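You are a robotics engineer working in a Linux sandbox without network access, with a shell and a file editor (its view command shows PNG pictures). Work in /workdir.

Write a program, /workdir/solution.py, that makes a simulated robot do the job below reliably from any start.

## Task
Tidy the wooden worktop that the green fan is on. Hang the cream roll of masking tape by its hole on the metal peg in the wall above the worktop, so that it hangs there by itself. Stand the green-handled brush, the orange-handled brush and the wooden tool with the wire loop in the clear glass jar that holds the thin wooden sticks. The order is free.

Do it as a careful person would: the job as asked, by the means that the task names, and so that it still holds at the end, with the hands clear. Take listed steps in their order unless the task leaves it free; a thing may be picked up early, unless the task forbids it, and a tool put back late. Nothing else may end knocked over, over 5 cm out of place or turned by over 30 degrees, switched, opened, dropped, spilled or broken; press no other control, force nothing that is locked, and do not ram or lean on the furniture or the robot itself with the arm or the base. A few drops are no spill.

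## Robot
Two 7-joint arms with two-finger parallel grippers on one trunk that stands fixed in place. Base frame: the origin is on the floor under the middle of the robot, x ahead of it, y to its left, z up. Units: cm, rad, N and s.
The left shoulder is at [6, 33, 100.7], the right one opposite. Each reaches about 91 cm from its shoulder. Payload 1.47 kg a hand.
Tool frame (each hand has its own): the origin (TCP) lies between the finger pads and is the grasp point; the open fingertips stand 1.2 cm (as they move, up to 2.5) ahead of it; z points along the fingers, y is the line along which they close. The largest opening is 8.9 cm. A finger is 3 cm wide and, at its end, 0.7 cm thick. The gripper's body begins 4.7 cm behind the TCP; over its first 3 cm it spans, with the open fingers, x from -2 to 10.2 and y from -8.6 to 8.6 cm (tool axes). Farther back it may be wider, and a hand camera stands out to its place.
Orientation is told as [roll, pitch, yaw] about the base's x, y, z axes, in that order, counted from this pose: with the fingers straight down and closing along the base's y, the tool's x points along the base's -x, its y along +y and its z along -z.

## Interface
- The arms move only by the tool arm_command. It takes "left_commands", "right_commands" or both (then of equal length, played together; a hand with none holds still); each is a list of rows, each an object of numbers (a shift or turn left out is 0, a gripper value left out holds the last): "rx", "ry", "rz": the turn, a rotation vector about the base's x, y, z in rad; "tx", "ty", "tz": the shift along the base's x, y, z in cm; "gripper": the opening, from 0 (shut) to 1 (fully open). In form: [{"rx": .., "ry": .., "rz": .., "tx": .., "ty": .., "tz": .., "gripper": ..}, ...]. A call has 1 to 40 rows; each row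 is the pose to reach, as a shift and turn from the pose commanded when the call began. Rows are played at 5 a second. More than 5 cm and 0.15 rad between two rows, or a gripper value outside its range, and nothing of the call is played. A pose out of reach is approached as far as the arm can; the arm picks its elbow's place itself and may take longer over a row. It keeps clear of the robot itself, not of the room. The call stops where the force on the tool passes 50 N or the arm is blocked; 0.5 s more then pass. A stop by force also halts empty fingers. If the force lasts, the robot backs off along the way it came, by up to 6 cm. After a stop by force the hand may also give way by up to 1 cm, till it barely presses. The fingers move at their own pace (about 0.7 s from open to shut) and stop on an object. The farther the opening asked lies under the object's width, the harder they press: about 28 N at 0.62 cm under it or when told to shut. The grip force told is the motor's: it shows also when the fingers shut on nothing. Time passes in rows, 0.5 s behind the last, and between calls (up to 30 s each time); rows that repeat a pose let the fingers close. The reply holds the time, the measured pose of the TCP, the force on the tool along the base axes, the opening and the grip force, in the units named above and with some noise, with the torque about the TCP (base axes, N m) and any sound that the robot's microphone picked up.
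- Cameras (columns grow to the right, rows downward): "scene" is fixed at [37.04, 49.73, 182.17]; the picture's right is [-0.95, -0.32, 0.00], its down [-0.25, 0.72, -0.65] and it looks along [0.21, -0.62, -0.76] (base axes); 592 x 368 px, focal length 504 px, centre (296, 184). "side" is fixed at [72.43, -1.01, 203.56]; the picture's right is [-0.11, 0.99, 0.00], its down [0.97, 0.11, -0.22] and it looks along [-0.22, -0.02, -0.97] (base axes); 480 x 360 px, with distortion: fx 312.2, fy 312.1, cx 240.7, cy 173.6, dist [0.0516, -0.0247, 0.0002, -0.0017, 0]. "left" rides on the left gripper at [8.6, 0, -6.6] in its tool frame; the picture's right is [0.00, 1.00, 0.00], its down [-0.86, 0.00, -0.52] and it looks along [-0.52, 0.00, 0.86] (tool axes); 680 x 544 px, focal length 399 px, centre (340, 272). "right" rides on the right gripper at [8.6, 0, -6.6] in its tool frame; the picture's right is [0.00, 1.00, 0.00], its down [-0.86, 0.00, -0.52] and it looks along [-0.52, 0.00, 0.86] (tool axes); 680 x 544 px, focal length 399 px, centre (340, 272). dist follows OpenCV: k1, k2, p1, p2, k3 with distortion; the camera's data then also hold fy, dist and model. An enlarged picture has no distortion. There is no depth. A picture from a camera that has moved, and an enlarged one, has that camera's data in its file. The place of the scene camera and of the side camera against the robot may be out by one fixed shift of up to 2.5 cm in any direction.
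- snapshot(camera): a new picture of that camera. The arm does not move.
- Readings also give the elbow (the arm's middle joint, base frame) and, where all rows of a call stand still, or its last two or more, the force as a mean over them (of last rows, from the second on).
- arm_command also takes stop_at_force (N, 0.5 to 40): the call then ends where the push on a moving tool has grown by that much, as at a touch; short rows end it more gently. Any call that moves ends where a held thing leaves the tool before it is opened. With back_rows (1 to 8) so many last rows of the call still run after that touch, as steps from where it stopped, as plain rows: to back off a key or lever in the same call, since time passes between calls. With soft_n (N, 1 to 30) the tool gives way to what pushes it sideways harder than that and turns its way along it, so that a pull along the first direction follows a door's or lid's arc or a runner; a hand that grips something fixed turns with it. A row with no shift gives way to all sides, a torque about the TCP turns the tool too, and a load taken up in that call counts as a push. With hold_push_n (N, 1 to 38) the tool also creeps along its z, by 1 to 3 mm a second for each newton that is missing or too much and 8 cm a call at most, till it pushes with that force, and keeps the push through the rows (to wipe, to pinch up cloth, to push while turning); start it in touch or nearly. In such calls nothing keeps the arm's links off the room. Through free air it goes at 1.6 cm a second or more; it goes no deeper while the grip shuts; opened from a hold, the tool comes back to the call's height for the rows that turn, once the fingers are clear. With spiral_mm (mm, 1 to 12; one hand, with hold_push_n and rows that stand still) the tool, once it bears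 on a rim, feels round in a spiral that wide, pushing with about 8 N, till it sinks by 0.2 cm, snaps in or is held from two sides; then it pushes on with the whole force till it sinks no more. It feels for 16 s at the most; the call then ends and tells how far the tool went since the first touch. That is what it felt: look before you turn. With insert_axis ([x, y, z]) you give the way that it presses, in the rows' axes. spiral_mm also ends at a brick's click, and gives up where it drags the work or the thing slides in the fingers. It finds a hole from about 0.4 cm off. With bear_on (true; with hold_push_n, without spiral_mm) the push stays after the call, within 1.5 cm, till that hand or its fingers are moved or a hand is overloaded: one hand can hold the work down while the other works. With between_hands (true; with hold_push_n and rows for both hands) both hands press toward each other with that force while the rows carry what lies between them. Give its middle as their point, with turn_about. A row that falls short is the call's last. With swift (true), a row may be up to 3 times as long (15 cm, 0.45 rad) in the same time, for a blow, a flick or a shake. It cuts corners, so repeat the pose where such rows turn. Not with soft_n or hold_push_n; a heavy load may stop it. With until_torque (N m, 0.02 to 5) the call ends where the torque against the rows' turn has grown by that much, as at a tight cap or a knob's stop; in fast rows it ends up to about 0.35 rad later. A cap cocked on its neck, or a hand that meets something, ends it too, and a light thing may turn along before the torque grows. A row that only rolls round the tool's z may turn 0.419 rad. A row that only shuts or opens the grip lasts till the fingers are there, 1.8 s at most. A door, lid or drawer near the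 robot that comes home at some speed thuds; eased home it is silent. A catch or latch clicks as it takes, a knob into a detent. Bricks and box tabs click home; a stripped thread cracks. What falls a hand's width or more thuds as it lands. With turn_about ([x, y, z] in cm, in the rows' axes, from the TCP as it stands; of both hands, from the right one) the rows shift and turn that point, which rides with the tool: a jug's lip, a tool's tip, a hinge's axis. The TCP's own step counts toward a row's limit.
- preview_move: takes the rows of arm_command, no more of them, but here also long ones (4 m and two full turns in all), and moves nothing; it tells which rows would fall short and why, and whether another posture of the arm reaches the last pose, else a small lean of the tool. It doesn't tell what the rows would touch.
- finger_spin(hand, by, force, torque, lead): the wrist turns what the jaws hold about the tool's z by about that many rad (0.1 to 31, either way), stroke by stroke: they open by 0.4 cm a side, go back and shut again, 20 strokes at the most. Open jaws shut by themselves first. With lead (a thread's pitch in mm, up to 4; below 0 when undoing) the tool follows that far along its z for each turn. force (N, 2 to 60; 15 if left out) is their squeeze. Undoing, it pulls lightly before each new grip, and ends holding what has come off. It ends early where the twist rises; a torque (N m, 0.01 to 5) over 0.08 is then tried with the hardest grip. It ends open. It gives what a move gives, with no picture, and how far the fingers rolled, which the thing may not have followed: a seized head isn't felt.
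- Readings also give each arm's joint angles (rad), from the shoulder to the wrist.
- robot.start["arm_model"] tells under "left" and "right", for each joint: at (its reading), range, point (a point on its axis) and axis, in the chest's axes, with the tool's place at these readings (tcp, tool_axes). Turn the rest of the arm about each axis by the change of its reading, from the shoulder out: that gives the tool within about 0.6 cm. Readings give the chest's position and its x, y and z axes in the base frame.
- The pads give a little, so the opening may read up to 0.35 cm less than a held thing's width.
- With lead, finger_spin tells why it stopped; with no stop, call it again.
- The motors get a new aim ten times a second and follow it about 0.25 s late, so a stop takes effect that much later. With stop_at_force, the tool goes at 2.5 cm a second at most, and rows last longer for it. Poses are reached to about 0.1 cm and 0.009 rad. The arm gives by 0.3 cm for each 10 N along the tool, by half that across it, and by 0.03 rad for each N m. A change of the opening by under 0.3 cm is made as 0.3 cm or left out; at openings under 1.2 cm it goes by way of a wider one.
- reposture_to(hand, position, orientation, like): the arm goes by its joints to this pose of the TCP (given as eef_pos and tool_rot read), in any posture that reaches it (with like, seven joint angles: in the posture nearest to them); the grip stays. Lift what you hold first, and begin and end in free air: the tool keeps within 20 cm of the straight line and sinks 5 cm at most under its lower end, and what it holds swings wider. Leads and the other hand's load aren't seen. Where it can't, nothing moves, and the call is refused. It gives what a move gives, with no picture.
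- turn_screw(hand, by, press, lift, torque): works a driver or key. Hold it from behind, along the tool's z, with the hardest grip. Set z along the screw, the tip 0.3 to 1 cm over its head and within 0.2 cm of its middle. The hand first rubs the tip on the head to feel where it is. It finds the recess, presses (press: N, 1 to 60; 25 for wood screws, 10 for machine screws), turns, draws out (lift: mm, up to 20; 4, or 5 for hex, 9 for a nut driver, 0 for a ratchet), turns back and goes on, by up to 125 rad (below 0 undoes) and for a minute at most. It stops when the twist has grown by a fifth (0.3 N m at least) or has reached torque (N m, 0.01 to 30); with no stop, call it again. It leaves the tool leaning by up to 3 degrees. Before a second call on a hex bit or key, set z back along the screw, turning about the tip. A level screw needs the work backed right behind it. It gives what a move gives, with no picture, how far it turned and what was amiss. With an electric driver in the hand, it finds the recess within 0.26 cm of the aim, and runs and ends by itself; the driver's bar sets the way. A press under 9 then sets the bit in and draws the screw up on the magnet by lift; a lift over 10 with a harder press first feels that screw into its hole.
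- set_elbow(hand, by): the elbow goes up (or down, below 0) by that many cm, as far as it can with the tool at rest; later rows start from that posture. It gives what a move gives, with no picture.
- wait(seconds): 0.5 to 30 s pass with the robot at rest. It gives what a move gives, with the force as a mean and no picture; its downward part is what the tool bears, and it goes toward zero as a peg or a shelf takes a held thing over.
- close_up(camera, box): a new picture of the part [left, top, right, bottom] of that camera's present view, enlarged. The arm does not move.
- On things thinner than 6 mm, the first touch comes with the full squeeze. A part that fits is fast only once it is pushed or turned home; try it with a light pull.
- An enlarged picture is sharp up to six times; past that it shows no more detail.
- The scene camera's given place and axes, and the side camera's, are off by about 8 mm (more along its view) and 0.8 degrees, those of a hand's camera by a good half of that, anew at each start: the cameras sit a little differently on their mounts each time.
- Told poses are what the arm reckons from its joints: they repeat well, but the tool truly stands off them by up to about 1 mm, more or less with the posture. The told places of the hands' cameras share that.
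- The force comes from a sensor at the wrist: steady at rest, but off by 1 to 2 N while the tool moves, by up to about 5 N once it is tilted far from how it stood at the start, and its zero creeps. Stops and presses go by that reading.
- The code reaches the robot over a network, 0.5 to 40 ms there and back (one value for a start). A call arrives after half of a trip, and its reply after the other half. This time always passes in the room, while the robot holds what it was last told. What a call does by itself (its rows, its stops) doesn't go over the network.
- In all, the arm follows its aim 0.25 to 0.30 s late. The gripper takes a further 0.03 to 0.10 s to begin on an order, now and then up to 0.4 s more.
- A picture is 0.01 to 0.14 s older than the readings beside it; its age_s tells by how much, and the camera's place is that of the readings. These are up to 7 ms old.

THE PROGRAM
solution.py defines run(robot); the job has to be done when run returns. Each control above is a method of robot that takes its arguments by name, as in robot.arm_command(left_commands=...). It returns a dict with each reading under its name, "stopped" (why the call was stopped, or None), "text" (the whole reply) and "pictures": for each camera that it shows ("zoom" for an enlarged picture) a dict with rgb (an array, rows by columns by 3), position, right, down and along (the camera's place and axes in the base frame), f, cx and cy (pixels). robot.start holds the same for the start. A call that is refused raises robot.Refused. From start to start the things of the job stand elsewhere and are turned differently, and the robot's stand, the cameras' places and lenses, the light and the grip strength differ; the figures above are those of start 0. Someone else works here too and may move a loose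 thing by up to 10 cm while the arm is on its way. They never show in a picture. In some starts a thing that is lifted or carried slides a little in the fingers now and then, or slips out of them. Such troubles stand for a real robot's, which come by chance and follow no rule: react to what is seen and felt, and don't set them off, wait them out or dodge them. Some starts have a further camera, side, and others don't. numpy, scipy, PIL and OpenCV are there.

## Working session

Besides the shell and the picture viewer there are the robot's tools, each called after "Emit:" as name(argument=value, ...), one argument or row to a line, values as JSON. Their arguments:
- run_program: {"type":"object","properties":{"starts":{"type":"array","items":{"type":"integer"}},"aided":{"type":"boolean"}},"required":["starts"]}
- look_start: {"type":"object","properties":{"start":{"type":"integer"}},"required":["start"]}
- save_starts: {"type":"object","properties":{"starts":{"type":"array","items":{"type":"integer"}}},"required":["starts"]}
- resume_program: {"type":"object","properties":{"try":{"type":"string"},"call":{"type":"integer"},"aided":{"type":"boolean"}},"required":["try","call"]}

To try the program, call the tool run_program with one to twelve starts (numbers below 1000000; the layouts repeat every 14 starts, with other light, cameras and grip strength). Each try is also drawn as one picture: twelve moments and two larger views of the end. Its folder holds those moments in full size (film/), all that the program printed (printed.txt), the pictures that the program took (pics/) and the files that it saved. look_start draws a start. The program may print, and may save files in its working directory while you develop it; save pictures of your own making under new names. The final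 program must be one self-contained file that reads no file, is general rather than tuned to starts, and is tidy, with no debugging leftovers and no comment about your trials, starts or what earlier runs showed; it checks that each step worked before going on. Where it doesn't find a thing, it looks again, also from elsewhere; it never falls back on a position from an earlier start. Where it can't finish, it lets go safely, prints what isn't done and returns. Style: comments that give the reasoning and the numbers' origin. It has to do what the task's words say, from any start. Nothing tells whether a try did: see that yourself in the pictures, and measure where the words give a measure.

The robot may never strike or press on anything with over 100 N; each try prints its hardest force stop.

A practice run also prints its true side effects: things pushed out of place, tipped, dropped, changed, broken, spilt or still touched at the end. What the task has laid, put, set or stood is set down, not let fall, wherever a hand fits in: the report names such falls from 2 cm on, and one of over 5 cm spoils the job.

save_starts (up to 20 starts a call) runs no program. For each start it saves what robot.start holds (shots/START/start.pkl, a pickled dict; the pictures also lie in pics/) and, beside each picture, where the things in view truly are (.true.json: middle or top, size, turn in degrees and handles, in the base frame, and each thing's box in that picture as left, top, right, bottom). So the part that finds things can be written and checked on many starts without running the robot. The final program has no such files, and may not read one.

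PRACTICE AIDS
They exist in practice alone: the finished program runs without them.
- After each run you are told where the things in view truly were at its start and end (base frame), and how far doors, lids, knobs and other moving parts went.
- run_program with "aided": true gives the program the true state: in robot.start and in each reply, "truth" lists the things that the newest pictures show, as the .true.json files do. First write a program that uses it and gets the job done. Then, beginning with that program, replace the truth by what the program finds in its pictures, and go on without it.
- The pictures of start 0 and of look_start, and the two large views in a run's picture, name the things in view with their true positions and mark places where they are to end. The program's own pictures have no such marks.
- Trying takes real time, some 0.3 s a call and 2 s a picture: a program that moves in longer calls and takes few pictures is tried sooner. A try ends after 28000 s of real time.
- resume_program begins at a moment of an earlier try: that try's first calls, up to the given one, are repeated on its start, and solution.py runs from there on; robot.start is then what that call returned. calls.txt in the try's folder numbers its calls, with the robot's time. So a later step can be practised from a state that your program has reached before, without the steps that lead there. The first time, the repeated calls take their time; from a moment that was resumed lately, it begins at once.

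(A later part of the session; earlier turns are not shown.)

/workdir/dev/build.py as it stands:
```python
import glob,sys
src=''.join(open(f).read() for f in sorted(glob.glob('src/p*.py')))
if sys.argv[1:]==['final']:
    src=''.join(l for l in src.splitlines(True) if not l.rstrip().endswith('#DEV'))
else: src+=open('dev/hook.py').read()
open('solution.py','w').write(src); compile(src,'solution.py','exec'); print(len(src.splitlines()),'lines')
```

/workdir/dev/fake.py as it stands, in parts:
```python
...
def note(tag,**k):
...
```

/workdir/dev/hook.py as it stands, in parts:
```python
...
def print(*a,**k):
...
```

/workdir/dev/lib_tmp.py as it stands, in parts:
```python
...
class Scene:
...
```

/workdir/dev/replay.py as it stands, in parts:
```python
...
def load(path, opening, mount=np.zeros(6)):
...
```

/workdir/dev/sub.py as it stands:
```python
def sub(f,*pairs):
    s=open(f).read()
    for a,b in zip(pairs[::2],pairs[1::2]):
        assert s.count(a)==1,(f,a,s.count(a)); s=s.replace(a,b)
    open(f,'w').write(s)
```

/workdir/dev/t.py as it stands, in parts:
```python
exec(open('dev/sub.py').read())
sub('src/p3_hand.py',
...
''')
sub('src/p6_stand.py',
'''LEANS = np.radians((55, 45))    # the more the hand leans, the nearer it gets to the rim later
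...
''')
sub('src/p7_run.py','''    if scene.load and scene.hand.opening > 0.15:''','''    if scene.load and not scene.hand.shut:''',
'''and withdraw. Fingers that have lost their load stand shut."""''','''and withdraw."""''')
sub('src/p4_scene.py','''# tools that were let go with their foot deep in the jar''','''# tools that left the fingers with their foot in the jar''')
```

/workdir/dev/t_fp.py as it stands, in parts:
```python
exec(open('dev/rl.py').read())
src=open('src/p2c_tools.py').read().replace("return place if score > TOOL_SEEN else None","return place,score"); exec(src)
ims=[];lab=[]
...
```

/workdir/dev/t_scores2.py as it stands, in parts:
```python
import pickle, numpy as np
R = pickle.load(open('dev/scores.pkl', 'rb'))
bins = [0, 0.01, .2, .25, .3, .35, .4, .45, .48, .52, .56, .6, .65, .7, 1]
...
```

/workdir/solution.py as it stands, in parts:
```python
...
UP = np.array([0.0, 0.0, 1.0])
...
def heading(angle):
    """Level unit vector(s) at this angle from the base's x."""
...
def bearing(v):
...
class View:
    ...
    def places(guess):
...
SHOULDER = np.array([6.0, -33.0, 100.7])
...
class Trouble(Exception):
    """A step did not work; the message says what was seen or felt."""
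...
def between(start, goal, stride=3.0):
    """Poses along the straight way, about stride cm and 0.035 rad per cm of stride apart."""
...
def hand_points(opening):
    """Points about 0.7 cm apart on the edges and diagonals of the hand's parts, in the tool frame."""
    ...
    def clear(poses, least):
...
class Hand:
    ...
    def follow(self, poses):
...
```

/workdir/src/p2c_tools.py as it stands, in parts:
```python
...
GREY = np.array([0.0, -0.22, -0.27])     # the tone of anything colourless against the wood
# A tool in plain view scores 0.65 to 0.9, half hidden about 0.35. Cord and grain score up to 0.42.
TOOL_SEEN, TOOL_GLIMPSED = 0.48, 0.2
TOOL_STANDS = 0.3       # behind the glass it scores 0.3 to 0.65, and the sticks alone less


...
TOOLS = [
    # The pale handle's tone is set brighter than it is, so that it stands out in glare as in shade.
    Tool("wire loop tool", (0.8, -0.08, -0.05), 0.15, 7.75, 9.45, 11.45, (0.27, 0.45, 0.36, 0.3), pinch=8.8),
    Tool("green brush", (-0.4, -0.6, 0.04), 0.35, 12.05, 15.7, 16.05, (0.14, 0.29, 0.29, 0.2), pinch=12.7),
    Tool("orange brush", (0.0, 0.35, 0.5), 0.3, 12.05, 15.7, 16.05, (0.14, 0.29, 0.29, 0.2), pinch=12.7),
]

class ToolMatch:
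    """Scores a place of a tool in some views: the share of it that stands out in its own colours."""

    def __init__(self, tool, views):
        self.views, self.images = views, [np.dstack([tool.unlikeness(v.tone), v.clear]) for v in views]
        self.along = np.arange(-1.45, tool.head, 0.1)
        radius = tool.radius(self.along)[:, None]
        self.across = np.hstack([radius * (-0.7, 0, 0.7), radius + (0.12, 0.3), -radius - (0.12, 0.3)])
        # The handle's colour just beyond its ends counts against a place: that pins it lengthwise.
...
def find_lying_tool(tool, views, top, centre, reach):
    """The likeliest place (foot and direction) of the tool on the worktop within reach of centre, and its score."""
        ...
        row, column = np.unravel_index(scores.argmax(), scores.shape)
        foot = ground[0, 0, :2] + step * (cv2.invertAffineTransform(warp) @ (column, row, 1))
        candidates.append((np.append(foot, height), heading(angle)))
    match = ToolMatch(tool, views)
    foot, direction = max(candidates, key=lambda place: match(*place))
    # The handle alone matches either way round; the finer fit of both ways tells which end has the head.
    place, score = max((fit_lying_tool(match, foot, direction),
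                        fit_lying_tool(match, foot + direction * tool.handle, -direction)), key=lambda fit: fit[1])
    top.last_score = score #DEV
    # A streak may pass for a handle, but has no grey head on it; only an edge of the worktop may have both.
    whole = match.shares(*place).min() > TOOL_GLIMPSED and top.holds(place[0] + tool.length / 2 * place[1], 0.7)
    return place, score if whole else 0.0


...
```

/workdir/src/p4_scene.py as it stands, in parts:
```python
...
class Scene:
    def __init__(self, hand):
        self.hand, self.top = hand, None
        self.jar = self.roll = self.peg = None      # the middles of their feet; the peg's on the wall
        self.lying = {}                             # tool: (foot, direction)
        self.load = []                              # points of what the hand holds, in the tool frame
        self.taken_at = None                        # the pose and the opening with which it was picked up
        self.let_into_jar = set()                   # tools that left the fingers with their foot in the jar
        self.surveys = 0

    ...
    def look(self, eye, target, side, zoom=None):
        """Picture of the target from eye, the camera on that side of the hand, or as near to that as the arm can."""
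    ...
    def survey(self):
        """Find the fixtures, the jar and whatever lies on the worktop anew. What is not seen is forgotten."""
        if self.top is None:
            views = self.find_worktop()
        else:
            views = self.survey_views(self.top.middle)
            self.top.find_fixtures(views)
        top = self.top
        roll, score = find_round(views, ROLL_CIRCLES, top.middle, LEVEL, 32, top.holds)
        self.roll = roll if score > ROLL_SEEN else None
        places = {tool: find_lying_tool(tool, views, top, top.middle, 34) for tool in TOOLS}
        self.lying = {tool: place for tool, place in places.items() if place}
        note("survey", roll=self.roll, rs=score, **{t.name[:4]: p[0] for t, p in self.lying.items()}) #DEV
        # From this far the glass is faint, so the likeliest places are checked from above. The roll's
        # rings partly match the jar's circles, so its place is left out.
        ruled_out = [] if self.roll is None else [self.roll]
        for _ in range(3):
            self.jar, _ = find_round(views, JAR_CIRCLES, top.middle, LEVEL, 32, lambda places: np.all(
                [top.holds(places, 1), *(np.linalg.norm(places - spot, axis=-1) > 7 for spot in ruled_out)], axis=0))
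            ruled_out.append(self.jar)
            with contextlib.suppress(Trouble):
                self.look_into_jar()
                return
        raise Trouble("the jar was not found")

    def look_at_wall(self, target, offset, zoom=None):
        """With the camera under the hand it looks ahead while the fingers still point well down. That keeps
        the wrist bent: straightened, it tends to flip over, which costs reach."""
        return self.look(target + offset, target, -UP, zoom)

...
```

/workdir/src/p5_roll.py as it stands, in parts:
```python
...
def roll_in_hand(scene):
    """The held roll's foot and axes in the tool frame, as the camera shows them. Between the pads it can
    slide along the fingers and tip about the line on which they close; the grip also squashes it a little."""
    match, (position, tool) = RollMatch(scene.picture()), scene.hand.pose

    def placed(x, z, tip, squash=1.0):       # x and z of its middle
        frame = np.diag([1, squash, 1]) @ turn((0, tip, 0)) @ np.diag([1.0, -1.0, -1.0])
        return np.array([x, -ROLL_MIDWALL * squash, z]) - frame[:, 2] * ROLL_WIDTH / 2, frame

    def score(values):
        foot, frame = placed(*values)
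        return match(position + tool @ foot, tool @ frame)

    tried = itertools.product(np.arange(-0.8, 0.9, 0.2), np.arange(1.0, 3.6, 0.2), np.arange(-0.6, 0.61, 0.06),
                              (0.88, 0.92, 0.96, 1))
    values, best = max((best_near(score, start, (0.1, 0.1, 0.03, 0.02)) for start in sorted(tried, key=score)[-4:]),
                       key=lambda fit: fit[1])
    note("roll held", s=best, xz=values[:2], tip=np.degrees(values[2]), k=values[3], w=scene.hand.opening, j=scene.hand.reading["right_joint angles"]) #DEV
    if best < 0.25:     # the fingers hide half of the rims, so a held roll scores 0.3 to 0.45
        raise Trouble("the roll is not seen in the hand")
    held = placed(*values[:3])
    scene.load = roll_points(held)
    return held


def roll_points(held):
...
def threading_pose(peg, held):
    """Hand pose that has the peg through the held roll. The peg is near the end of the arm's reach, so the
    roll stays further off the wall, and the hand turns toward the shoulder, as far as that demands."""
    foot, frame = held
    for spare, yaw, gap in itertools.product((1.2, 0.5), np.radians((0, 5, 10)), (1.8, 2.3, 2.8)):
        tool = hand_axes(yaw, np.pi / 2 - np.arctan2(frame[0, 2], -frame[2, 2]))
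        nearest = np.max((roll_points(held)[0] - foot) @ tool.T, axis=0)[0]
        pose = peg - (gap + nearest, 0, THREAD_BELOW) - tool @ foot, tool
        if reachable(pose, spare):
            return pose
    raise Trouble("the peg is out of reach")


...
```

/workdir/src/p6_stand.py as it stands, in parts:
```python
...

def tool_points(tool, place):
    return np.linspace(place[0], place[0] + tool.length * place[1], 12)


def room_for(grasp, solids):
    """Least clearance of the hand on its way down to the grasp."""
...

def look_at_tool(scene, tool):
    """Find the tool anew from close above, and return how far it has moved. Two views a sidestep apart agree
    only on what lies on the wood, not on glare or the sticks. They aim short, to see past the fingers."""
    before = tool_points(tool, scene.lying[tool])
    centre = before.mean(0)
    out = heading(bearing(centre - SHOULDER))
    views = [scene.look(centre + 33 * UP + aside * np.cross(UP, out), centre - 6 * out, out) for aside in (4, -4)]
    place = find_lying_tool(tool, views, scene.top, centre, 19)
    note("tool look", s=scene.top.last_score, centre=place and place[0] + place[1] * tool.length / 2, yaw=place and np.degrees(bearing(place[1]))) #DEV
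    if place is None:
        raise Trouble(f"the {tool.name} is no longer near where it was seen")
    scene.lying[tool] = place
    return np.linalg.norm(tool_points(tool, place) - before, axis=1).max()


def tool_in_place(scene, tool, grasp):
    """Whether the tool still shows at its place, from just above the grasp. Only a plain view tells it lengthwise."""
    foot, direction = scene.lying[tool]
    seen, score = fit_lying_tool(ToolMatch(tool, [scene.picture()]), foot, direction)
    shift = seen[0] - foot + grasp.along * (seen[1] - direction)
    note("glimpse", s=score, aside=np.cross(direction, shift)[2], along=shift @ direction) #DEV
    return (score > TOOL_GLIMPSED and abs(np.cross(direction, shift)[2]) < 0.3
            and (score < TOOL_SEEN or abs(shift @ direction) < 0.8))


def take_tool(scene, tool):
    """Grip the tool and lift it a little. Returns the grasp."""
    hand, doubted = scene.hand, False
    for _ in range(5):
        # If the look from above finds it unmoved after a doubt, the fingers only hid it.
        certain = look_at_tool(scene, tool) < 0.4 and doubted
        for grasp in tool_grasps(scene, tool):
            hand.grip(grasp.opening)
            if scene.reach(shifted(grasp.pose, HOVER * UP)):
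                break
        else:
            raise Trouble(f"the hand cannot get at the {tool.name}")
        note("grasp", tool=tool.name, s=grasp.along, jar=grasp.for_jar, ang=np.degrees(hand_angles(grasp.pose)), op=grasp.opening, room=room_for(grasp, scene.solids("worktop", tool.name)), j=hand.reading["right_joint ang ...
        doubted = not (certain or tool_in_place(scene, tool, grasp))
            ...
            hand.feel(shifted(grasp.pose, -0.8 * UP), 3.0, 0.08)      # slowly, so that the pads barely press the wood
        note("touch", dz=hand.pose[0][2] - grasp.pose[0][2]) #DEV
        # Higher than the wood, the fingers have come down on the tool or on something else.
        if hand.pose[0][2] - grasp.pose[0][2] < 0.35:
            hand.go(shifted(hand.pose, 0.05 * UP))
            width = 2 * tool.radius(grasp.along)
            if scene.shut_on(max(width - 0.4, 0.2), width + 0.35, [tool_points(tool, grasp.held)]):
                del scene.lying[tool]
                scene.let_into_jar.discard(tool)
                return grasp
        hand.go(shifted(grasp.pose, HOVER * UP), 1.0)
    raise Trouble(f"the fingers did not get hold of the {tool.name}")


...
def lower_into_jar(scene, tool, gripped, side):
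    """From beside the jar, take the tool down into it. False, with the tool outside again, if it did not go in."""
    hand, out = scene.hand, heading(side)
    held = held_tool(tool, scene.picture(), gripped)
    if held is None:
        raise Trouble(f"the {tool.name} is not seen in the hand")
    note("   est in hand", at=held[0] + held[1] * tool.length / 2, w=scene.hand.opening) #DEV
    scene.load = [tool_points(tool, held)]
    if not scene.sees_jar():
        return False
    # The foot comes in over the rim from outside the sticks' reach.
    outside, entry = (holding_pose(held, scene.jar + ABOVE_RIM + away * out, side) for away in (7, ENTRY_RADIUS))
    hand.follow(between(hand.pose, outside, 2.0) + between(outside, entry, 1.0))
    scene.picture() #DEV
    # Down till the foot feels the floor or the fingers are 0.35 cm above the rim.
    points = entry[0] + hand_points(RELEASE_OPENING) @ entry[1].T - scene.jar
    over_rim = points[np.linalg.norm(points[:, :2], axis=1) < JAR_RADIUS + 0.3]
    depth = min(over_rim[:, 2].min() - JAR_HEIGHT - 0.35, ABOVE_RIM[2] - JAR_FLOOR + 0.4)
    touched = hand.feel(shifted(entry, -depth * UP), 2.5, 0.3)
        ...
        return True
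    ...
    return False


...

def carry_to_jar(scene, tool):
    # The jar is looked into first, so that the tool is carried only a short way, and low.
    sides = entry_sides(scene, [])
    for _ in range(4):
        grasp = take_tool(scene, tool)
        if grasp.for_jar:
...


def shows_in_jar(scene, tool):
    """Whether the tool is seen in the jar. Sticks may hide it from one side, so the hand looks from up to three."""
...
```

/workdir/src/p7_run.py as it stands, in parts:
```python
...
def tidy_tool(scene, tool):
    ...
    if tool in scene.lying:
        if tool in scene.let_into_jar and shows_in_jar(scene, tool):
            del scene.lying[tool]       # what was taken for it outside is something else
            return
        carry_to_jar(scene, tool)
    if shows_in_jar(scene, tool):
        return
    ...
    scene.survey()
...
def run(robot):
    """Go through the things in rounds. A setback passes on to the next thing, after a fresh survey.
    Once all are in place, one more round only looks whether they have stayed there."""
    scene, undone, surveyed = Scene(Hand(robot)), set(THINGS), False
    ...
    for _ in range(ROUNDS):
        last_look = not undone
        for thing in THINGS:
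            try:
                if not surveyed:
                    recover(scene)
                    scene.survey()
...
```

```bash
cd /workdir && python - <<'EOF'
import pickle, numpy as np
R = pickle.load(open('dev/scores.pkl', 'rb'))
L = {'wire loop tool': 11.45, 'green brush': 16.05, 'orange brush': 16.05}
a = sorted(round(r[5], 2) for r in R if r[1] == 'close' and r[5] > 0.45 and np.linalg.norm(r[4][0] + r[4][1] * L[r[3]] / 2 - r[6]) < 7)
print(len(a), [float(x) for x in a[:10]], a[-1])
exec(open('dev/sub.py').read())
sub('src/p2c_tools.py',
'''class ToolMatch:''',
'''def tool_points(tool, place):
    return np.linspace(place[0], place[0] + tool.length * place[1], 12)


class ToolMatch:''',
'''    top.last_score = score #DEV
''', '')
s = open('src/p6_stand.py').read()
a, b = s.index('def look_at_tool(scene, tool):'), s.index('def tool_in_place(')
s = s[:a] + s[b:]
open('src/p6_stand.py', 'w').write(s)
sub('src/p6_stand.py',
'''def tool_points(tool, place):
    return np.linspace(place[0], place[0] + tool.length * place[1], 12)


''', '',
'''certain = look_at_tool(scene, tool) < 0.4 and doubted''', '''certain = scene.look_at_tool(tool, scene.lying[tool]) < 0.4 and doubted''',
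'''                scene.let_into_jar.discard(tool)
''', '''                scene.brought_to_jar.discard(tool)
                scene.let_into_jar.discard(tool)
''',
'''    hand.follow(between(hand.pose, outside, 2.0) + between(outside, entry, 1.0))
''', '''    scene.brought_to_jar.add(tool)
    hand.follow(between(hand.pose, outside, 2.0) + between(outside, entry, 1.0))
''')
sub('src/p4_scene.py',
'''        self.let_into_jar = set()                   # tools that left the fingers with their foot in the jar
''',
'''        self.brought_to_jar = set()                 # tools that have been carried over its rim
        self.let_into_jar = set()                   # those of them that left the fingers with their foot inside
''',
'''        places = {tool: find_lying_tool(tool, views, top, top.middle, 34) for tool in TOOLS}
        self.lying = {tool: place for tool, place in places.items() if place}
        note("survey", roll=self.roll, rs=score, **{t.name[:4]: p[0] for t, p in self.lying.items()}) #DEV
        # From this far the glass is faint, so the likeliest places are checked from above. The roll's
        # rings partly match the jar's circles, so its place is left out.
        ruled_out = [] if self.roll is None else [self.roll]
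''',
'''        finds = {tool: find_lying_tool(tool, views, top, top.middle, 34) for tool in TOOLS}
        last_seen, self.lying = self.lying, {tool: place for tool, (place, score) in finds.items()
                                             if score > TOOL_SEEN and tool not in self.let_into_jar}
        note("survey", roll=self.roll, rs=score, **{t.name[:4]: (p[0][0], p[1]) for t, p in finds.items()}) #DEV
        self.find_jar(views)
        # From this far, glare can dim a tool. So faint or unexpected finds, and places that seem
        # to have emptied, get a look from close above.
        for tool, (place, score) in finds.items():
            hint = place if score > TOOL_GLIMPSED else last_seen.get(tool)
            if hint and tool not in self.lying:
                with contextlib.suppress(Trouble):
                    self.look_at_tool(tool, hint)

    def find_jar(self, views):
        """From afar the glass is faint, so the likeliest places are checked from above. The roll's
        rings partly match the jar's circles, so its place is left out."""
        top, ruled_out = self.top, [] if self.roll is None else [self.roll]
''',
'''    def look_at_wall(self, target, offset, zoom=None):
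''',
'''    def look_at_tool(self, tool, expected):
        """Find the tool from close above, and return how far it is from the expected place. Two views a sidestep
        apart agree only on what lies on the wood, not on the sticks. They aim short, to see past the fingers."""
        points = tool_points(tool, expected)
        centre = points.mean(0)
        out = heading(bearing(centre - SHOULDER))
        aside = np.cross(UP, out) * np.copysign(1, np.cross(UP, out) @ (self.top.middle - centre))
        # To overrule the fingers' word that it went into the jar, it has to be in plain view.
        enough = TOOL_PLAIN if tool in self.let_into_jar else TOOL_SEEN
        for sidesteps in ((4, -4), (10, 18)):       # from the second pair, any glare lies elsewhere
            views = [self.look(centre + 33 * UP + step * aside, centre - 6 * out, out) for step in sidesteps]
            place, score = find_lying_tool(tool, views, self.top, centre, 19)
            note("tool look", tool=tool.name, s=score, centre=place[0] + place[1] * tool.length / 2, yaw=np.degrees(bearing(place[1]))) #DEV
            if score > enough:
                self.lying[tool] = place
                return np.linalg.norm(tool_points(tool, place) - points, axis=1).max()
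        raise Trouble(f"the {tool.name} is no longer near where it was seen")

    def look_at_wall(self, target, offset, zoom=None):
''')
sub('src/p2c_tools.py',
'''# A tool in plain view scores 0.65 to 0.9, half hidden about 0.35. Cord and grain score up to 0.42.
TOOL_SEEN, TOOL_GLIMPSED = 0.48, 0.2
TOOL_STANDS = 0.3       # behind the glass it scores 0.3 to 0.65, and the sticks alone less
''',
'''# A tool in plain view scores 0.65 to 0.9, half hidden about 0.35. Cord and grain score up to 0.43.
TOOL_PLAIN, TOOL_SEEN, TOOL_GLIMPSED = 0.58, 0.48, 0.2
TOOL_STANDS = 0.3       # behind the glass it scores 0.3 to 0.65
''')
sub('src/p7_run.py',
'''        if tool in scene.let_into_jar and shows_in_jar(scene, tool):
            del scene.lying[tool]       # what was taken for it outside is something else
            return
        carry_to_jar(scene, tool)
''',
'''        carry_to_jar(scene, tool)
    # A bright gap between two sticks can pass for pale wood, so only a tool that was brought there is looked for.
    if tool not in scene.brought_to_jar:
        raise Trouble(f"the {tool.name} was not found")
''',
'''    Once all are in place, one more round only looks whether they have stayed there."""''',
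'''    Once all are in place, one more round looks whether they have stayed there and the worktop is clear."""''',
'''                if not surveyed:
''', '''                if not surveyed:
''',
'''        last_look = not undone
''', '''        last_look = not undone
        surveyed = surveyed and not last_look
''')
sub('src/p5_roll.py',
'''np.arange(1.0, 3.6, 0.2)''', '''np.arange(0.2, 3.6, 0.2)''',
'''    if best < 0.25:     # the fingers hide half of the rims, so a held roll scores 0.3 to 0.45
''', '''    if best < 0.2:      # half hidden by the fingers it scores about 0.35, and 0.25 if it slides partly out of view
''',
'''        nearest = np.max((roll_points(held)[0] - foot) @ tool.T, axis=0)[0]
''', '''        # Once the roll has slid further in, the fingertips come nearest to the wall.
        nearest = np.max((np.vstack([*roll_points(held), hand_points(0.8)]) - foot) @ tool.T, axis=0)[0]
''')
EOF
python dev/build.py final && awk 'length>120' solution.py; sed -n 25,75p dev/fake.py | cut -c1-260
```

```text
190 [0.72, 0.74, 0.74, 0.75, 0.75, 0.75, 0.75, 0.76, 0.76, 0.77] 0.92
1567 lines
            if 'gripper' in r: s.w=max(r['gripper']*8.9,0.62)
        s.p=s.p+last[0]; s.R=last[1]@s.R
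        return s.reply()
    def preview_move(s,**k): return {}
def dry(n,move=None):
    T=truth(n); robot=Robot(n); roll=np.append(T['masking tape roll']['centre'][:2],87.0); jar=roll-(4,19,0)
    W=Worktop.__new__(Worktop); W.z=87.0; W.low=jar[:2]+(-22.8,-8); W.high=jar[:2]+(34.7,51.8); W.last_score=0
    W.solids={k:[Solid(p+jar+(*at,0)) for p in FIXTURES[k][1]+FIXTURES[k][2]] for k,at in (('fan',(18.2,36)),('drawers',(21.6,4.45)),('timer',(-12.8,-2.1)))}
    lying={}
    for t,k in zip(TOOLS,('wire loop tool','worn green brush','worn orange brush')):
        d=heading(np.radians(T[k]['yaw']+(0 if t is TOOLS[0] else 180))); lying[t]=(np.append(T[k]['centre'][:2],87+max(t.radii))-d*t.length/2,d)
    if move: jar=jar+move.get('jar',0); roll=roll+move.get('roll',0)
    G=globals()
    def survey(self):
        self.survey_views(W.middle); self.top=W; self.jar=jar
        if self.surveys==1: self.roll=roll; self.lying=dict(lying)
        Scene.cur=self
    def find_peg(self):
        top=self.top; wall=np.array([top.high[0],top.middle[1],127.0]); peg=np.append(W.low+(22.8+35.1,8+46),127.05)
        for aside,higher in ((15,0),(-15,0),(10,15),(10,-12)): self.look_at_wall(wall+(0,aside,higher),(-42,17-aside,2-higher))
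        for o in ((-30,-3,-7),(-30,-3,11)): self.look_at_wall(peg,o)
        self.peg=peg
    Scene.survey=survey; Scene.find_peg=find_peg; Scene.picture=lambda s,*a,**k:type('V',(),{'project':lambda s,p:p})()
    Hand.straighten=lambda *a:None
    def feel(s,goal,force,stride=0.15):
        who=traceback.extract_stack()[-2].name
        if who=='take_tool' and stride==0.08: s.go(shifted(goal,0.5*UP)); return True
        s.go(goal); return who=='set_down' or (who=='hang_roll' and force==2.5) or who=='lower_into_jar'
    Hand.feel=feel
    def rih(scene):
        frame=np.diag([1.0,-1,-1]); held=np.array([0,-ROLL_MIDWALL*.9,1.9])-frame[:,2]*ROLL_WIDTH/2,frame; scene.load=roll_points(held); return held
    def rh(scene):
        for o in ((-32,-4,2),(-30,0,10)): scene.look_at_wall(scene.peg-3.9*UP,o)
        return True
    G.update(roll_in_place=lambda s:True,roll_in_hand=rih,roll_hangs=rh,tool_in_place=lambda *a:True,find_lying_tool=lambda t,*a:Scene.cur.lying[t],held_tool=lambda t,v,g:g,find_round=lambda v,c,centre,*a:(centre,1.0),standing_score=lambda *a:1.0,
             entry_sides=lambda s,v:s.look_into_jar() and sorted(np.radians(np.arange(-180,180,10)),key=lambda a:abs(wrap(a-np.radians(move.get('side',70) if move else 70)))))
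    t=time.time(); run(robot); print(n,'rows %d (%.0f s) compute %.0f s'%(robot.rows,robot.rows/5,time.time()-t),flush=True)
if __name__=='__main__':
    for n in map(int,sys.argv[1:]): dry(n)
```

```bash
cd /workdir && python - <<'EOF'
exec(open('dev/sub.py').read())
sub('dev/fake.py', "find_lying_tool=lambda t,*a:Scene.cur.lying[t]", "find_lying_tool=lambda t,*a,c=itertools.count():(Scene.cur.lying[t],next(c)%2)")
EOF
head -8 dev/fake.py | cut -c1-160; (timeout 560 python dev/fake.py 0 1 2 3 4 5 6 > dev/f1.txt 2>&1 &) ; timeout 560 python dev/fake.py 7 8 9 10 11 12 13 > dev/f2.txt 2>&1; sleep 15; cat dev/f1.txt dev/f2.txt | tail -30
```

```text
# kinematic dry run of the planning, with perception stubbed by the true layout
import sys,glob,pickle,json,time,traceback
for f in sorted(glob.glob('src/p*.py')): exec(compile(open(f).read(),f,'exec'))
VERB=set(os.environ.get('V','').split(',')) if (os:=__import__('os')) else 0
def note(tag,**k):
    if tag in VERB: print('    ',tag,{a:(np.round(b,2).tolist() if not isinstance(b,(str,bool,type(None))) else b) for a,b in k.items() if a!='j'})
def truth(n):
    T={}
src/p3_hand.py:186: UserWarning: Gimbal lock detected. Setting third angle to zero since it is not possible to uniquely determine all angles.
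  self.reading = self.robot.arm_command(right_commands=self.rows(poses[first:first + 24]), **options)
src/p3_hand.py:230: UserWarning: Gimbal lock detected. Setting third angle to zero since it is not possible to uniquely determine all angles.
  self.reading = self.robot.arm_command(right_commands=[{"gripper": opening / FULL_OPENING}] * 4)
0 rows 1582 (316 s) compute 10 s
1 rows 1773 (355 s) compute 15 s
2 rows 1625 (325 s) compute 11 s
3 rows 1768 (354 s) compute 14 s
4 rows 1805 (361 s) compute 13 s
5 rows 1622 (324 s) compute 17 s
src/p3_hand.py:186: UserWarning: Gimbal lock detected. Setting third angle to zero since it is not possible to uniquely determine all angles.
  self.reading = self.robot.arm_command(right_commands=self.rows(poses[first:first + 24]), **options)
src/p3_hand.py:230: UserWarning: Gimbal lock detected. Setting third angle to zero since it is not possible to uniquely determine all angles.
  self.reading = self.robot.arm_command(right_commands=[{"gripper": opening / FULL_OPENING}] * 4)
7 rows 1821 (364 s) compute 13 s
8 rows 1833 (367 s) compute 12 s
9 rows 1830 (366 s) compute 16 s
10 rows 1396 (279 s) compute 8 s
11 rows 1624 (325 s) compute 11 s
12 rows 1454 (291 s) compute 10 s
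13 rows 1395 (279 s) compute 9 s
```

```bash
cd /workdir && tail -1 dev/f1.txt; python dev/build.py final; cp solution.py dev/final_v3.py
```

```text
6 rows 1618 (324 s) compute 16 s
1567 lines
```

Emit:
run_program(
  starts=[57722,69315,5319],
)

```text
start 57722: the program ran to its end; ended at 589 s after 314 calls; force stops 0; side effects: none; picture: runs/024_start57722/film.png
truly, at the start (base frame, cm): masking tape roll middle [58.8, -27.0, 87.9], turned -90.0 degrees; wall peg top [86.5, 0.0, 127.5], turned -90.0 degrees; worn green brush middle [53.2, -17.9, 87.3], turned -166.0 degrees; stick jar top [54.8, -46.0, 87.5], turned -90.0 degrees; worn orange brush middle [47.6, 1.0, 87.3], turned 127.0 degrees; wire loop tool middle [46.2, -37.4, 87.4], turned 149.0 degrees
truly, at the end (base frame, cm): masking tape roll middle [86.7, 0.0, 123.5], turned -84.0 degrees; wall peg top [86.5, 0.0, 127.5], turned -90.0 degrees; worn green brush middle [54.9, -46.9, 94.9], turned 78.0 degrees; stick jar top [54.8, -46.0, 87.5], turned -90.0 degrees; worn orange brush middle [54.4, -46.5, 95.0], turned 76.0 degrees; wire loop tool middle [56.1, -46.1, 93.1], turned -71.0 degrees; fan rotor middle [72.8, -10.0, 100.5], turned to -0.0 degrees (shut 0.0, open 360.0); wooden dowel middle [53.7, -46.3, 94.5], turned -169.0 degrees; wooden dowel middle [54.0, -46.6, 94.3], turned -164.0 degrees; wooden dowel middle [54.3, -47.7, 95.0], turned -157.0 degrees; wooden dowel middle [55.2, -47.2, 94.4], turned -36.0 degrees; stick jar middle [54.8, -46.0, 92.3], turned -90.0 degrees; small drying fan middle [73.0, -10.0, 98.0], turned -90.0 degrees; small rings drawer middle [75.5, -34.7, 93.6], slid to 0.0 (shut 0.0, open 8.5); dial middle [42.0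, -48.0, 91.8], turned to 0.0 degrees (shut 0.0, open 355.0); small drying fan plug middle [88.8, -24.0, 103.0], turned -90.0 degrees
truly, parts that move: fan rotor turns from 0 (shut) to 360 (open) degrees: -0 at the start, -0 to -0 on the way, -0 at the end; fan switch slides from 0 (shut) to 14 (open) mm: 0 at the start, 0 to 0 on the way, 0 at the end; dial turns from 0 (shut) to 355 (open) degrees: 0 at the start, 0 to 0 on the way, 0 at the end; small rings drawer slides from 0 (shut) to 85 (open) mm: 0 at the start, 0 to 0 on the way, 0 at the end; tap spout turns from 0 (shut) to 60 (open) degrees: 0 at the start, 0 to 0 on the way, 0 at the end; small beads drawer slides from 0 (shut) to 85 (open) mm: 0 at the start, 0 to 0 on the way, 0 at the end; small bells drawer slides from 0 (shut) to 85 (open) mm: 0 at the start, 0 to 0 on the way, 0 at the end; small hooks drawer slides from 0 (shut) to 85 (open) mm: 0 at the start, 0 to 0 on the way, 0 at the end

start 69315: the program ran to its end; ended at 660 s after 352 calls; force stops 0; side effects: none; picture: runs/024_start69315/film.png
truly, at the start (base frame, cm): masking tape roll middle [53.8, -22.0, 87.9], turned -90.0 degrees; wall peg top [81.5, 5.0, 127.5], turned -90.0 degrees; worn green brush middle [47.1, 6.1, 87.3], turned 144.0 degrees; stick jar top [49.8, -41.0, 87.5], turned -90.0 degrees; worn orange brush middle [34.9, -13.6, 87.3], turned 7.0 degrees; wire loop tool middle [59.6, -38.8, 87.4], turned 110.0 degrees; tap spout middle [71.7, 42.5, 113.0], turned to 0.0 degrees (shut 0.0, open 60.0)
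truly, at the end (base frame, cm): masking tape roll middle [82.2, 4.9, 123.4], turned -85.0 degrees; wall peg top [81.5, 5.0, 127.5], turned -90.0 degrees; worn green brush middle [49.9, -41.9, 94.9], turned 73.0 degrees; stick jar top [49.8, -41.0, 87.5], turned -90.0 degrees; worn orange brush middle [49.4, -41.5, 95.0], turned 71.0 degrees; wire loop tool middle [51.2, -41.2, 93.1], turned -83.0 degrees; fan rotor middle [67.8, -5.0, 100.5], turned to -0.0 degrees (shut 0.0, open 360.0); wooden dowel middle [48.6, -41.2, 94.5], turned -168.0 degrees; wooden dowel middle [49.0, -41.6, 94.3], turned -166.0 degrees; wooden dowel middle [49.3, -42.7, 95.0], turned -156.0 degrees; wooden dowel middle [50.1, -42.2, 94.4], turned -37.0 degrees; tap spout middle [71.7, 42.5, 113.0], turned to 0.0 degrees (shut 0.0, open 60.0); stick jar middle [49.8, -41.0, 92.3], turned -90.0 degrees; small drying fan middle [68.0, -5.0, 98.0], turned -90.0 degrees; small rings drawer middle [70.5, -29.7, 93.6], slid to 0.0 (shut 0.0, open 8.5); dial middle [37.0, -43.0, 91.8], turned to 0.0 degrees (shut 0.0, open 355.0)
truly, parts that move: tap spout turns from 0 (shut) to 60 (open) degrees: 0 at the start, 0 to 0 on the way, 0 at the end; fan rotor turns from 0 (shut) to 360 (open) degrees: -0 at the start, -0 to -0 on the way, -0 at the end; fan switch slides from 0 (shut) to 14 (open) mm: 0 at the start, 0 to 0 on the way, 0 at the end; dial turns from 0 (shut) to 355 (open) degrees: 0 at the start, 0 to 0 on the way, 0 at the end; small rings drawer slides from 0 (shut) to 85 (open) mm: 0 at the start, 0 to 0 on the way, 0 at the end; small beads drawer slides from 0 (shut) to 85 (open) mm: 0 at the start, 0 to 0 on the way, 0 at the end; small bells drawer slides from 0 (shut) to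 85 (open) mm: 0 at the start, 0 to 0 on the way, 0 at the end; small hooks drawer slides from 0 (shut) to 85 (open) mm: 0 at the start, 0 to 0 on the way, 0 at the end

start 5319: the program ran to its end; ended at 490 s after 270 calls; force stops 0; side effects: none; picture: runs/024_start5319/film.png
truly, at the start (base frame, cm): masking tape roll middle [53.8, -22.0, 87.9], turned -90.0 degrees; wall peg top [81.5, 5.0, 127.5], turned -90.0 degrees; worn green brush middle [42.3, 5.0, 87.3], turned 82.0 degrees; stick jar top [49.8, -41.0, 87.5], turned -90.0 degrees; worn orange brush middle [44.7, -14.1, 87.3], turned -78.0 degrees; wire loop tool middle [52.0, -31.9, 87.4], turned 174.0 degrees; tap spout middle [71.7, 42.5, 113.0], turned to 0.0 degrees (shut 0.0, open 60.0)
truly, at the end (base frame, cm): masking tape roll middle [81.7, 5.0, 123.4], turned -86.0 degrees; wall peg top [81.5, 5.0, 127.5], turned -90.0 degrees; worn green brush middle [49.8, -40.9, 95.2], turned 71.0 degrees; stick jar top [49.8, -41.0, 87.5], turned -90.0 degrees; worn orange brush middle [48.8, -41.1, 95.0], turned 61.0 degrees; wire loop tool middle [50.7, -41.0, 93.1], turned -57.0 degrees; tap spout middle [71.7, 42.5, 113.0], turned to 0.0 degrees (shut 0.0, open 60.0); fan rotor middle [67.8, -5.0, 100.5], turned to -0.0 degrees (shut 0.0, open 360.0); wooden dowel middle [48.6, -41.5, 94.5], turned -165.0 degrees; wooden dowel middle [49.0, -41.7, 94.4], turned -161.0 degrees; wooden dowel middle [49.3, -42.7, 95.0], turned -157.0 degrees; wooden dowel middle [50.2, -42.3, 94.4], turned -35.0 degrees; stick jar middle [49.8, -41.0, 92.3], turned -90.0 degrees; small drying fan middle [68.0, -5.0, 98.0], turned -90.0 degrees; small rings drawer middle [70.5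, -29.7, 93.6], slid to 0.0 (shut 0.0, open 8.5); dial middle [37.0, -43.0, 91.8], turned to 0.0 degrees (shut 0.0, open 355.0)
truly, parts that move: tap spout turns from 0 (shut) to 60 (open) degrees: 0 at the start, 0 to 0 on the way, 0 at the end; fan rotor turns from 0 (shut) to 360 (open) degrees: -0 at the start, -0 to -0 on the way, -0 at the end; dial turns from 0 (shut) to 355 (open) degrees: 0 at the start, 0 to 0 on the way, 0 at the end; small rings drawer slides from 0 (shut) to 85 (open) mm: 0 at the start, 0 to 0 on the way, 0 at the end; fan switch slides from 0 (shut) to 14 (open) mm: 0 at the start, 0 to 0 on the way, 0 at the end; small beads drawer slides from 0 (shut) to 85 (open) mm: 0 at the start, 0 to 0 on the way, 0 at the end; small bells drawer slides from 0 (shut) to 85 (open) mm: 0 at the start, 0 to 0 on the way, 0 at the end; small hooks drawer slides from 0 (shut) to 85 (open) mm: 0 at the start, 0 to 0 on the way, 0 at the end
```

```bash
cd /workdir && python dev/build.py && cat >> solution.py <<'EOF'

_find, _count = find_lying_tool, itertools.count()
def find_lying_tool(tool, views, top, centre, reach):
    place, score = _find(tool, views, top, centre, reach)
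    if len(views) > 2:
        return place, score * 0.5
    return place, score * (next(_count) % 2)
EOF
cat dev/sum.sh
```

```text
1647 lines
#!/bin/bash
# brief per-start summary of the unusual events of a run
for d in runs/$1_start*; do echo "== $d $(tail -1 $d/log.txt | cut -c1-40)"; sed 's/ j=.*//' $d/log.txt | grep "PRINT\|STOP\|EXCEPTION\|truth moved \(jar\|timer\|fan\|box\)\|preview" | cut -c1-170; 
echo "  grasps: $(grep -c ' grasp:' $d/log.txt) grips: $(grep ' grip:' $d/log.txt | sed 's/.*w=//' | tr '\n' ' ') touch: $(grep ' touch:' $d/log.txt | sed 's/.*dz=//' | tr '\n' ' ')"
echo "  ins: $(grep ' inserted:' $d/log.txt | sed 's/.*side=\([-0-9]*\).* touched=\(.\).*,\([-0-9.]*\)\] depth.*/\1\2\3/' | tr '\n' ' ') side: $(grep 'jar side' $d/log.txt | sed 's/.* s=\([0-9.]*\).*/\1/' | tr '\n' ' ') top: $(grep 'jar top' $d/log.txt | sed 's/.* s=\([0-9.]*\).*/\1/' | tr '\n' ' ') held: $(grep 'tool held' $d/log.txt | sed 's/.*start=\([-0-9.]*\) end=\([-0-9.]*\).*/\1|\2/' | tr '\n' ' ')"; done
```

Emit:
run_program(
  starts=[3,12,8],
  aided=true,
)

```text
start 3: the program ran to its end; ended at 741 s after 424 calls; force stops 0; side effects: none; picture: runs/025_start3/film.png
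truly, at the start (base frame, cm): masking tape roll middle [53.8, -22.0, 87.9], turned -90.0 degrees; wall peg top [81.5, 5.0, 127.5], turned -90.0 degrees; worn green brush middle [36.4, 6.2, 87.3], turned -177.0 degrees; stick jar top [49.8, -41.0, 87.5], turned -90.0 degrees; worn orange brush middle [64.1, 7.6, 87.3], turned 168.0 degrees; wire loop tool middle [59.2, -37.9, 87.4], turned 70.0 degrees
truly, at the end (base frame, cm): masking tape roll middle [81.9, 4.9, 123.4], turned -85.0 degrees; wall peg top [81.5, 5.0, 127.5], turned -90.0 degrees; worn green brush middle [50.1, -41.8, 94.8], turned 99.0 degrees; stick jar top [49.8, -41.0, 87.5], turned -90.0 degrees; worn orange brush middle [50.2, -41.1, 95.1], turned 91.0 degrees; wire loop tool middle [50.8, -41.0, 93.0], turned -89.0 degrees; fan rotor middle [67.8, -5.0, 100.5], turned to -0.0 degrees (shut 0.0, open 360.0); wooden dowel middle [48.7, -41.3, 94.4], turned -165.0 degrees; wooden dowel middle [49.1, -41.6, 94.3], turned -164.0 degrees; wooden dowel middle [49.3, -42.7, 95.0], turned -157.0 degrees; wooden dowel middle [50.2, -42.3, 94.4], turned -35.0 degrees; stick jar middle [49.8, -41.0, 92.3], turned -90.0 degrees; small drying fan middle [68.0, -5.0, 98.0], turned -90.0 degrees; small rings drawer middle [70.5, -29.7, 93.6], slid to 0.0 (shut 0.0, open 8.5); dial middle [37.0, -43.0, 91.8], turned to 0.0 degrees (shut 0.0, open 355.0); wooden bead middle [67.3, -35.6, 93.1], turned -90.0 degrees
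truly, parts that move: fan rotor turns from 0 (shut) to 360 (open) degrees: -0 at the start, -0 to -0 on the way, -0 at the end; fan switch slides from 0 (shut) to 14 (open) mm: 0 at the start, 0 to 0 on the way, 0 at the end; small rings drawer slides from 0 (shut) to 85 (open) mm: 0 at the start, 0 to 0 on the way, 0 at the end; dial turns from 0 (shut) to 355 (open) degrees: 0 at the start, 0 to 0 on the way, 0 at the end; tap spout turns from 0 (shut) to 60 (open) degrees: 0 at the start, 0 to 0 on the way, 0 at the end; small beads drawer slides from 0 (shut) to 85 (open) mm: 0 at the start, 0 to 0 on the way, 0 at the end; small bells drawer slides from 0 (shut) to 85 (open) mm: 0 at the start, 0 to 0 on the way, 0 at the end; small hooks drawer slides from 0 (shut) to 85 (open) mm: 0 at the start, 0 to 0 on the way, 0 at the end

start 12: the program ran to its end; ended at 597 s after 348 calls; force stops 0; side effects: none; picture: runs/025_start12/film.png
truly, at the start (base frame, cm): masking tape roll middle [48.8, -27.0, 87.9], turned -90.0 degrees; wall peg top [76.5, 0.0, 127.5], turned -90.0 degrees; worn green brush middle [36.0, 2.7, 87.3], turned -13.0 degrees; stick jar top [44.8, -46.0, 87.5], turned -90.0 degrees; worn orange brush middle [51.5, -4.1, 87.3], turned -116.0 degrees; wire loop tool middle [62.0, -25.0, 87.4], turned -177.0 degrees; tap spout middle [66.7, 37.5, 113.0], turned to 0.0 degrees (shut 0.0, open 60.0)
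truly, at the end (base frame, cm): masking tape roll middle [76.8, 0.0, 123.4], turned -84.0 degrees; wall peg top [76.5, 0.0, 127.5], turned -90.0 degrees; worn green brush middle [44.9, -46.9, 94.9], turned 81.0 degrees; stick jar top [44.8, -46.0, 87.5], turned -90.0 degrees; worn orange brush middle [45.5, -46.7, 95.0], turned 85.0 degrees; wire loop tool middle [43.8, -45.2, 93.1], turned -130.0 degrees; tap spout middle [66.7, 37.5, 113.0], turned to 0.0 degrees (shut 0.0, open 60.0); fan rotor middle [62.8, -10.0, 100.5], turned to -0.0 degrees (shut 0.0, open 360.0); wooden dowel middle [43.6, -46.3, 94.4], turned -160.0 degrees; wooden dowel middle [44.0, -46.6, 94.4], turned -159.0 degrees; wooden dowel middle [44.3, -47.7, 95.0], turned -156.0 degrees; wooden dowel middle [45.2, -47.2, 94.4], turned -35.0 degrees; stick jar middle [44.8, -46.0, 92.3], turned -90.0 degrees; small drying fan middle [63.0, -10.0, 98.0], turned -90.0 degrees; small rings drawer middle [65.5, -34.7, 93.6], slid to 0.0 (shut 0.0, open 8.5); dial middle [32.0, -48.0, 91.8], turned to 0.0 degrees (shut 0.0, open 355.0)
truly, parts that move: tap spout turns from 0 (shut) to 60 (open) degrees: 0 at the start, 0 to 0 on the way, 0 at the end; fan rotor turns from 0 (shut) to 360 (open) degrees: -0 at the start, -0 to -0 on the way, -0 at the end; fan switch slides from 0 (shut) to 14 (open) mm: 0 at the start, 0 to 0 on the way, 0 at the end; small rings drawer slides from 0 (shut) to 85 (open) mm: 0 at the start, 0 to 0 on the way, 0 at the end; dial turns from 0 (shut) to 355 (open) degrees: 0 at the start, 0 to 0 on the way, 0 at the end; small beads drawer slides from 0 (shut) to 85 (open) mm: 0 at the start, 0 to 0 on the way, 0 at the end; small bells drawer slides from 0 (shut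) to 85 (open) mm: 0 at the start, 0 to 0 on the way, 0 at the end; small hooks drawer slides from 0 (shut) to 85 (open) mm: 0 at the start, 0 to 0 on the way, 0 at the end

start 8: the program ran to its end; ended at 789 s after 451 calls; force stops 0; side effects: none; picture: runs/025_start8/film.png
truly, at the start (base frame, cm): masking tape roll middle [53.8, -22.0, 87.9], turned -90.0 degrees; wall peg top [81.5, 5.0, 127.5], turned -90.0 degrees; worn green brush middle [51.8, 5.7, 87.3], turned -168.0 degrees; stick jar top [49.8, -41.0, 87.5], turned -90.0 degrees; worn orange brush middle [31.1, -8.8, 87.3], turned 134.0 degrees; wire loop tool middle [40.5, -22.5, 87.4], turned -82.0 degrees; tap spout middle [71.7, 42.5, 113.0], turned to 0.0 degrees (shut 0.0, open 60.0)
truly, at the end (base frame, cm): masking tape roll middle [81.8, 4.9, 123.4], turned -84.0 degrees; wall peg top [81.5, 5.0, 127.5], turned -90.0 degrees; worn green brush middle [49.9, -41.8, 95.0], turned 77.0 degrees; stick jar top [49.8, -41.0, 87.5], turned -90.0 degrees; worn orange brush middle [49.8, -41.1, 95.1], turned 68.0 degrees; wire loop tool middle [50.9, -41.1, 93.0], turned -99.0 degrees; fan rotor middle [67.8, -5.0, 100.5], turned to -0.0 degrees (shut 0.0, open 360.0); wooden dowel middle [48.7, -41.4, 94.4], turned -165.0 degrees; wooden dowel middle [49.0, -41.6, 94.4], turned -162.0 degrees; wooden dowel middle [49.3, -42.7, 95.0], turned -156.0 degrees; wooden dowel middle [50.1, -42.2, 94.4], turned -35.0 degrees; tap spout middle [71.7, 42.5, 113.0], turned to 0.0 degrees (shut 0.0, open 60.0); stick jar middle [49.8, -41.0, 92.3], turned -90.0 degrees; small drying fan middle [68.0, -5.0, 98.0], turned -90.0 degrees; small rings drawer middle [70.5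, -29.7, 93.6], slid to 0.0 (shut 0.0, open 8.5); dial middle [37.0, -43.0, 91.8], turned to 0.0 degrees (shut 0.0, open 355.0)
truly, parts that move: tap spout turns from 0 (shut) to 60 (open) degrees: 0 at the start, 0 to 0 on the way, 0 at the end; fan rotor turns from 0 (shut) to 360 (open) degrees: -0 at the start, -0 to -0 on the way, -0 at the end; fan switch slides from 0 (shut) to 14 (open) mm: 0 at the start, 0 to 0 on the way, 0 at the end; small rings drawer slides from 0 (shut) to 85 (open) mm: 0 at the start, 0 to 0 on the way, 0 at the end; small beads drawer slides from 0 (shut) to 85 (open) mm: 0 at the start, 0 to 0 on the way, 0 at the end; small bells drawer slides from 0 (shut) to 85 (open) mm: 0 at the start, 0 to 0 on the way, 0 at the end; dial turns from 0 (shut) to 355 (open) degrees: 0 at the start, 0 to 0 on the way, 0 at the end; top drawer slides from 0 (shut) to 445 (open) mm: 0 at the start, 0 to 0 on the way, 0 at the end
```

```bash
cd /workdir && python dev/build.py final && cmp solution.py dev/final_v3.py && echo same && wc -l solution.py && grep -n "DEV" solution.py | head
```

```text
1567 lines
same
1567 solution.py
```

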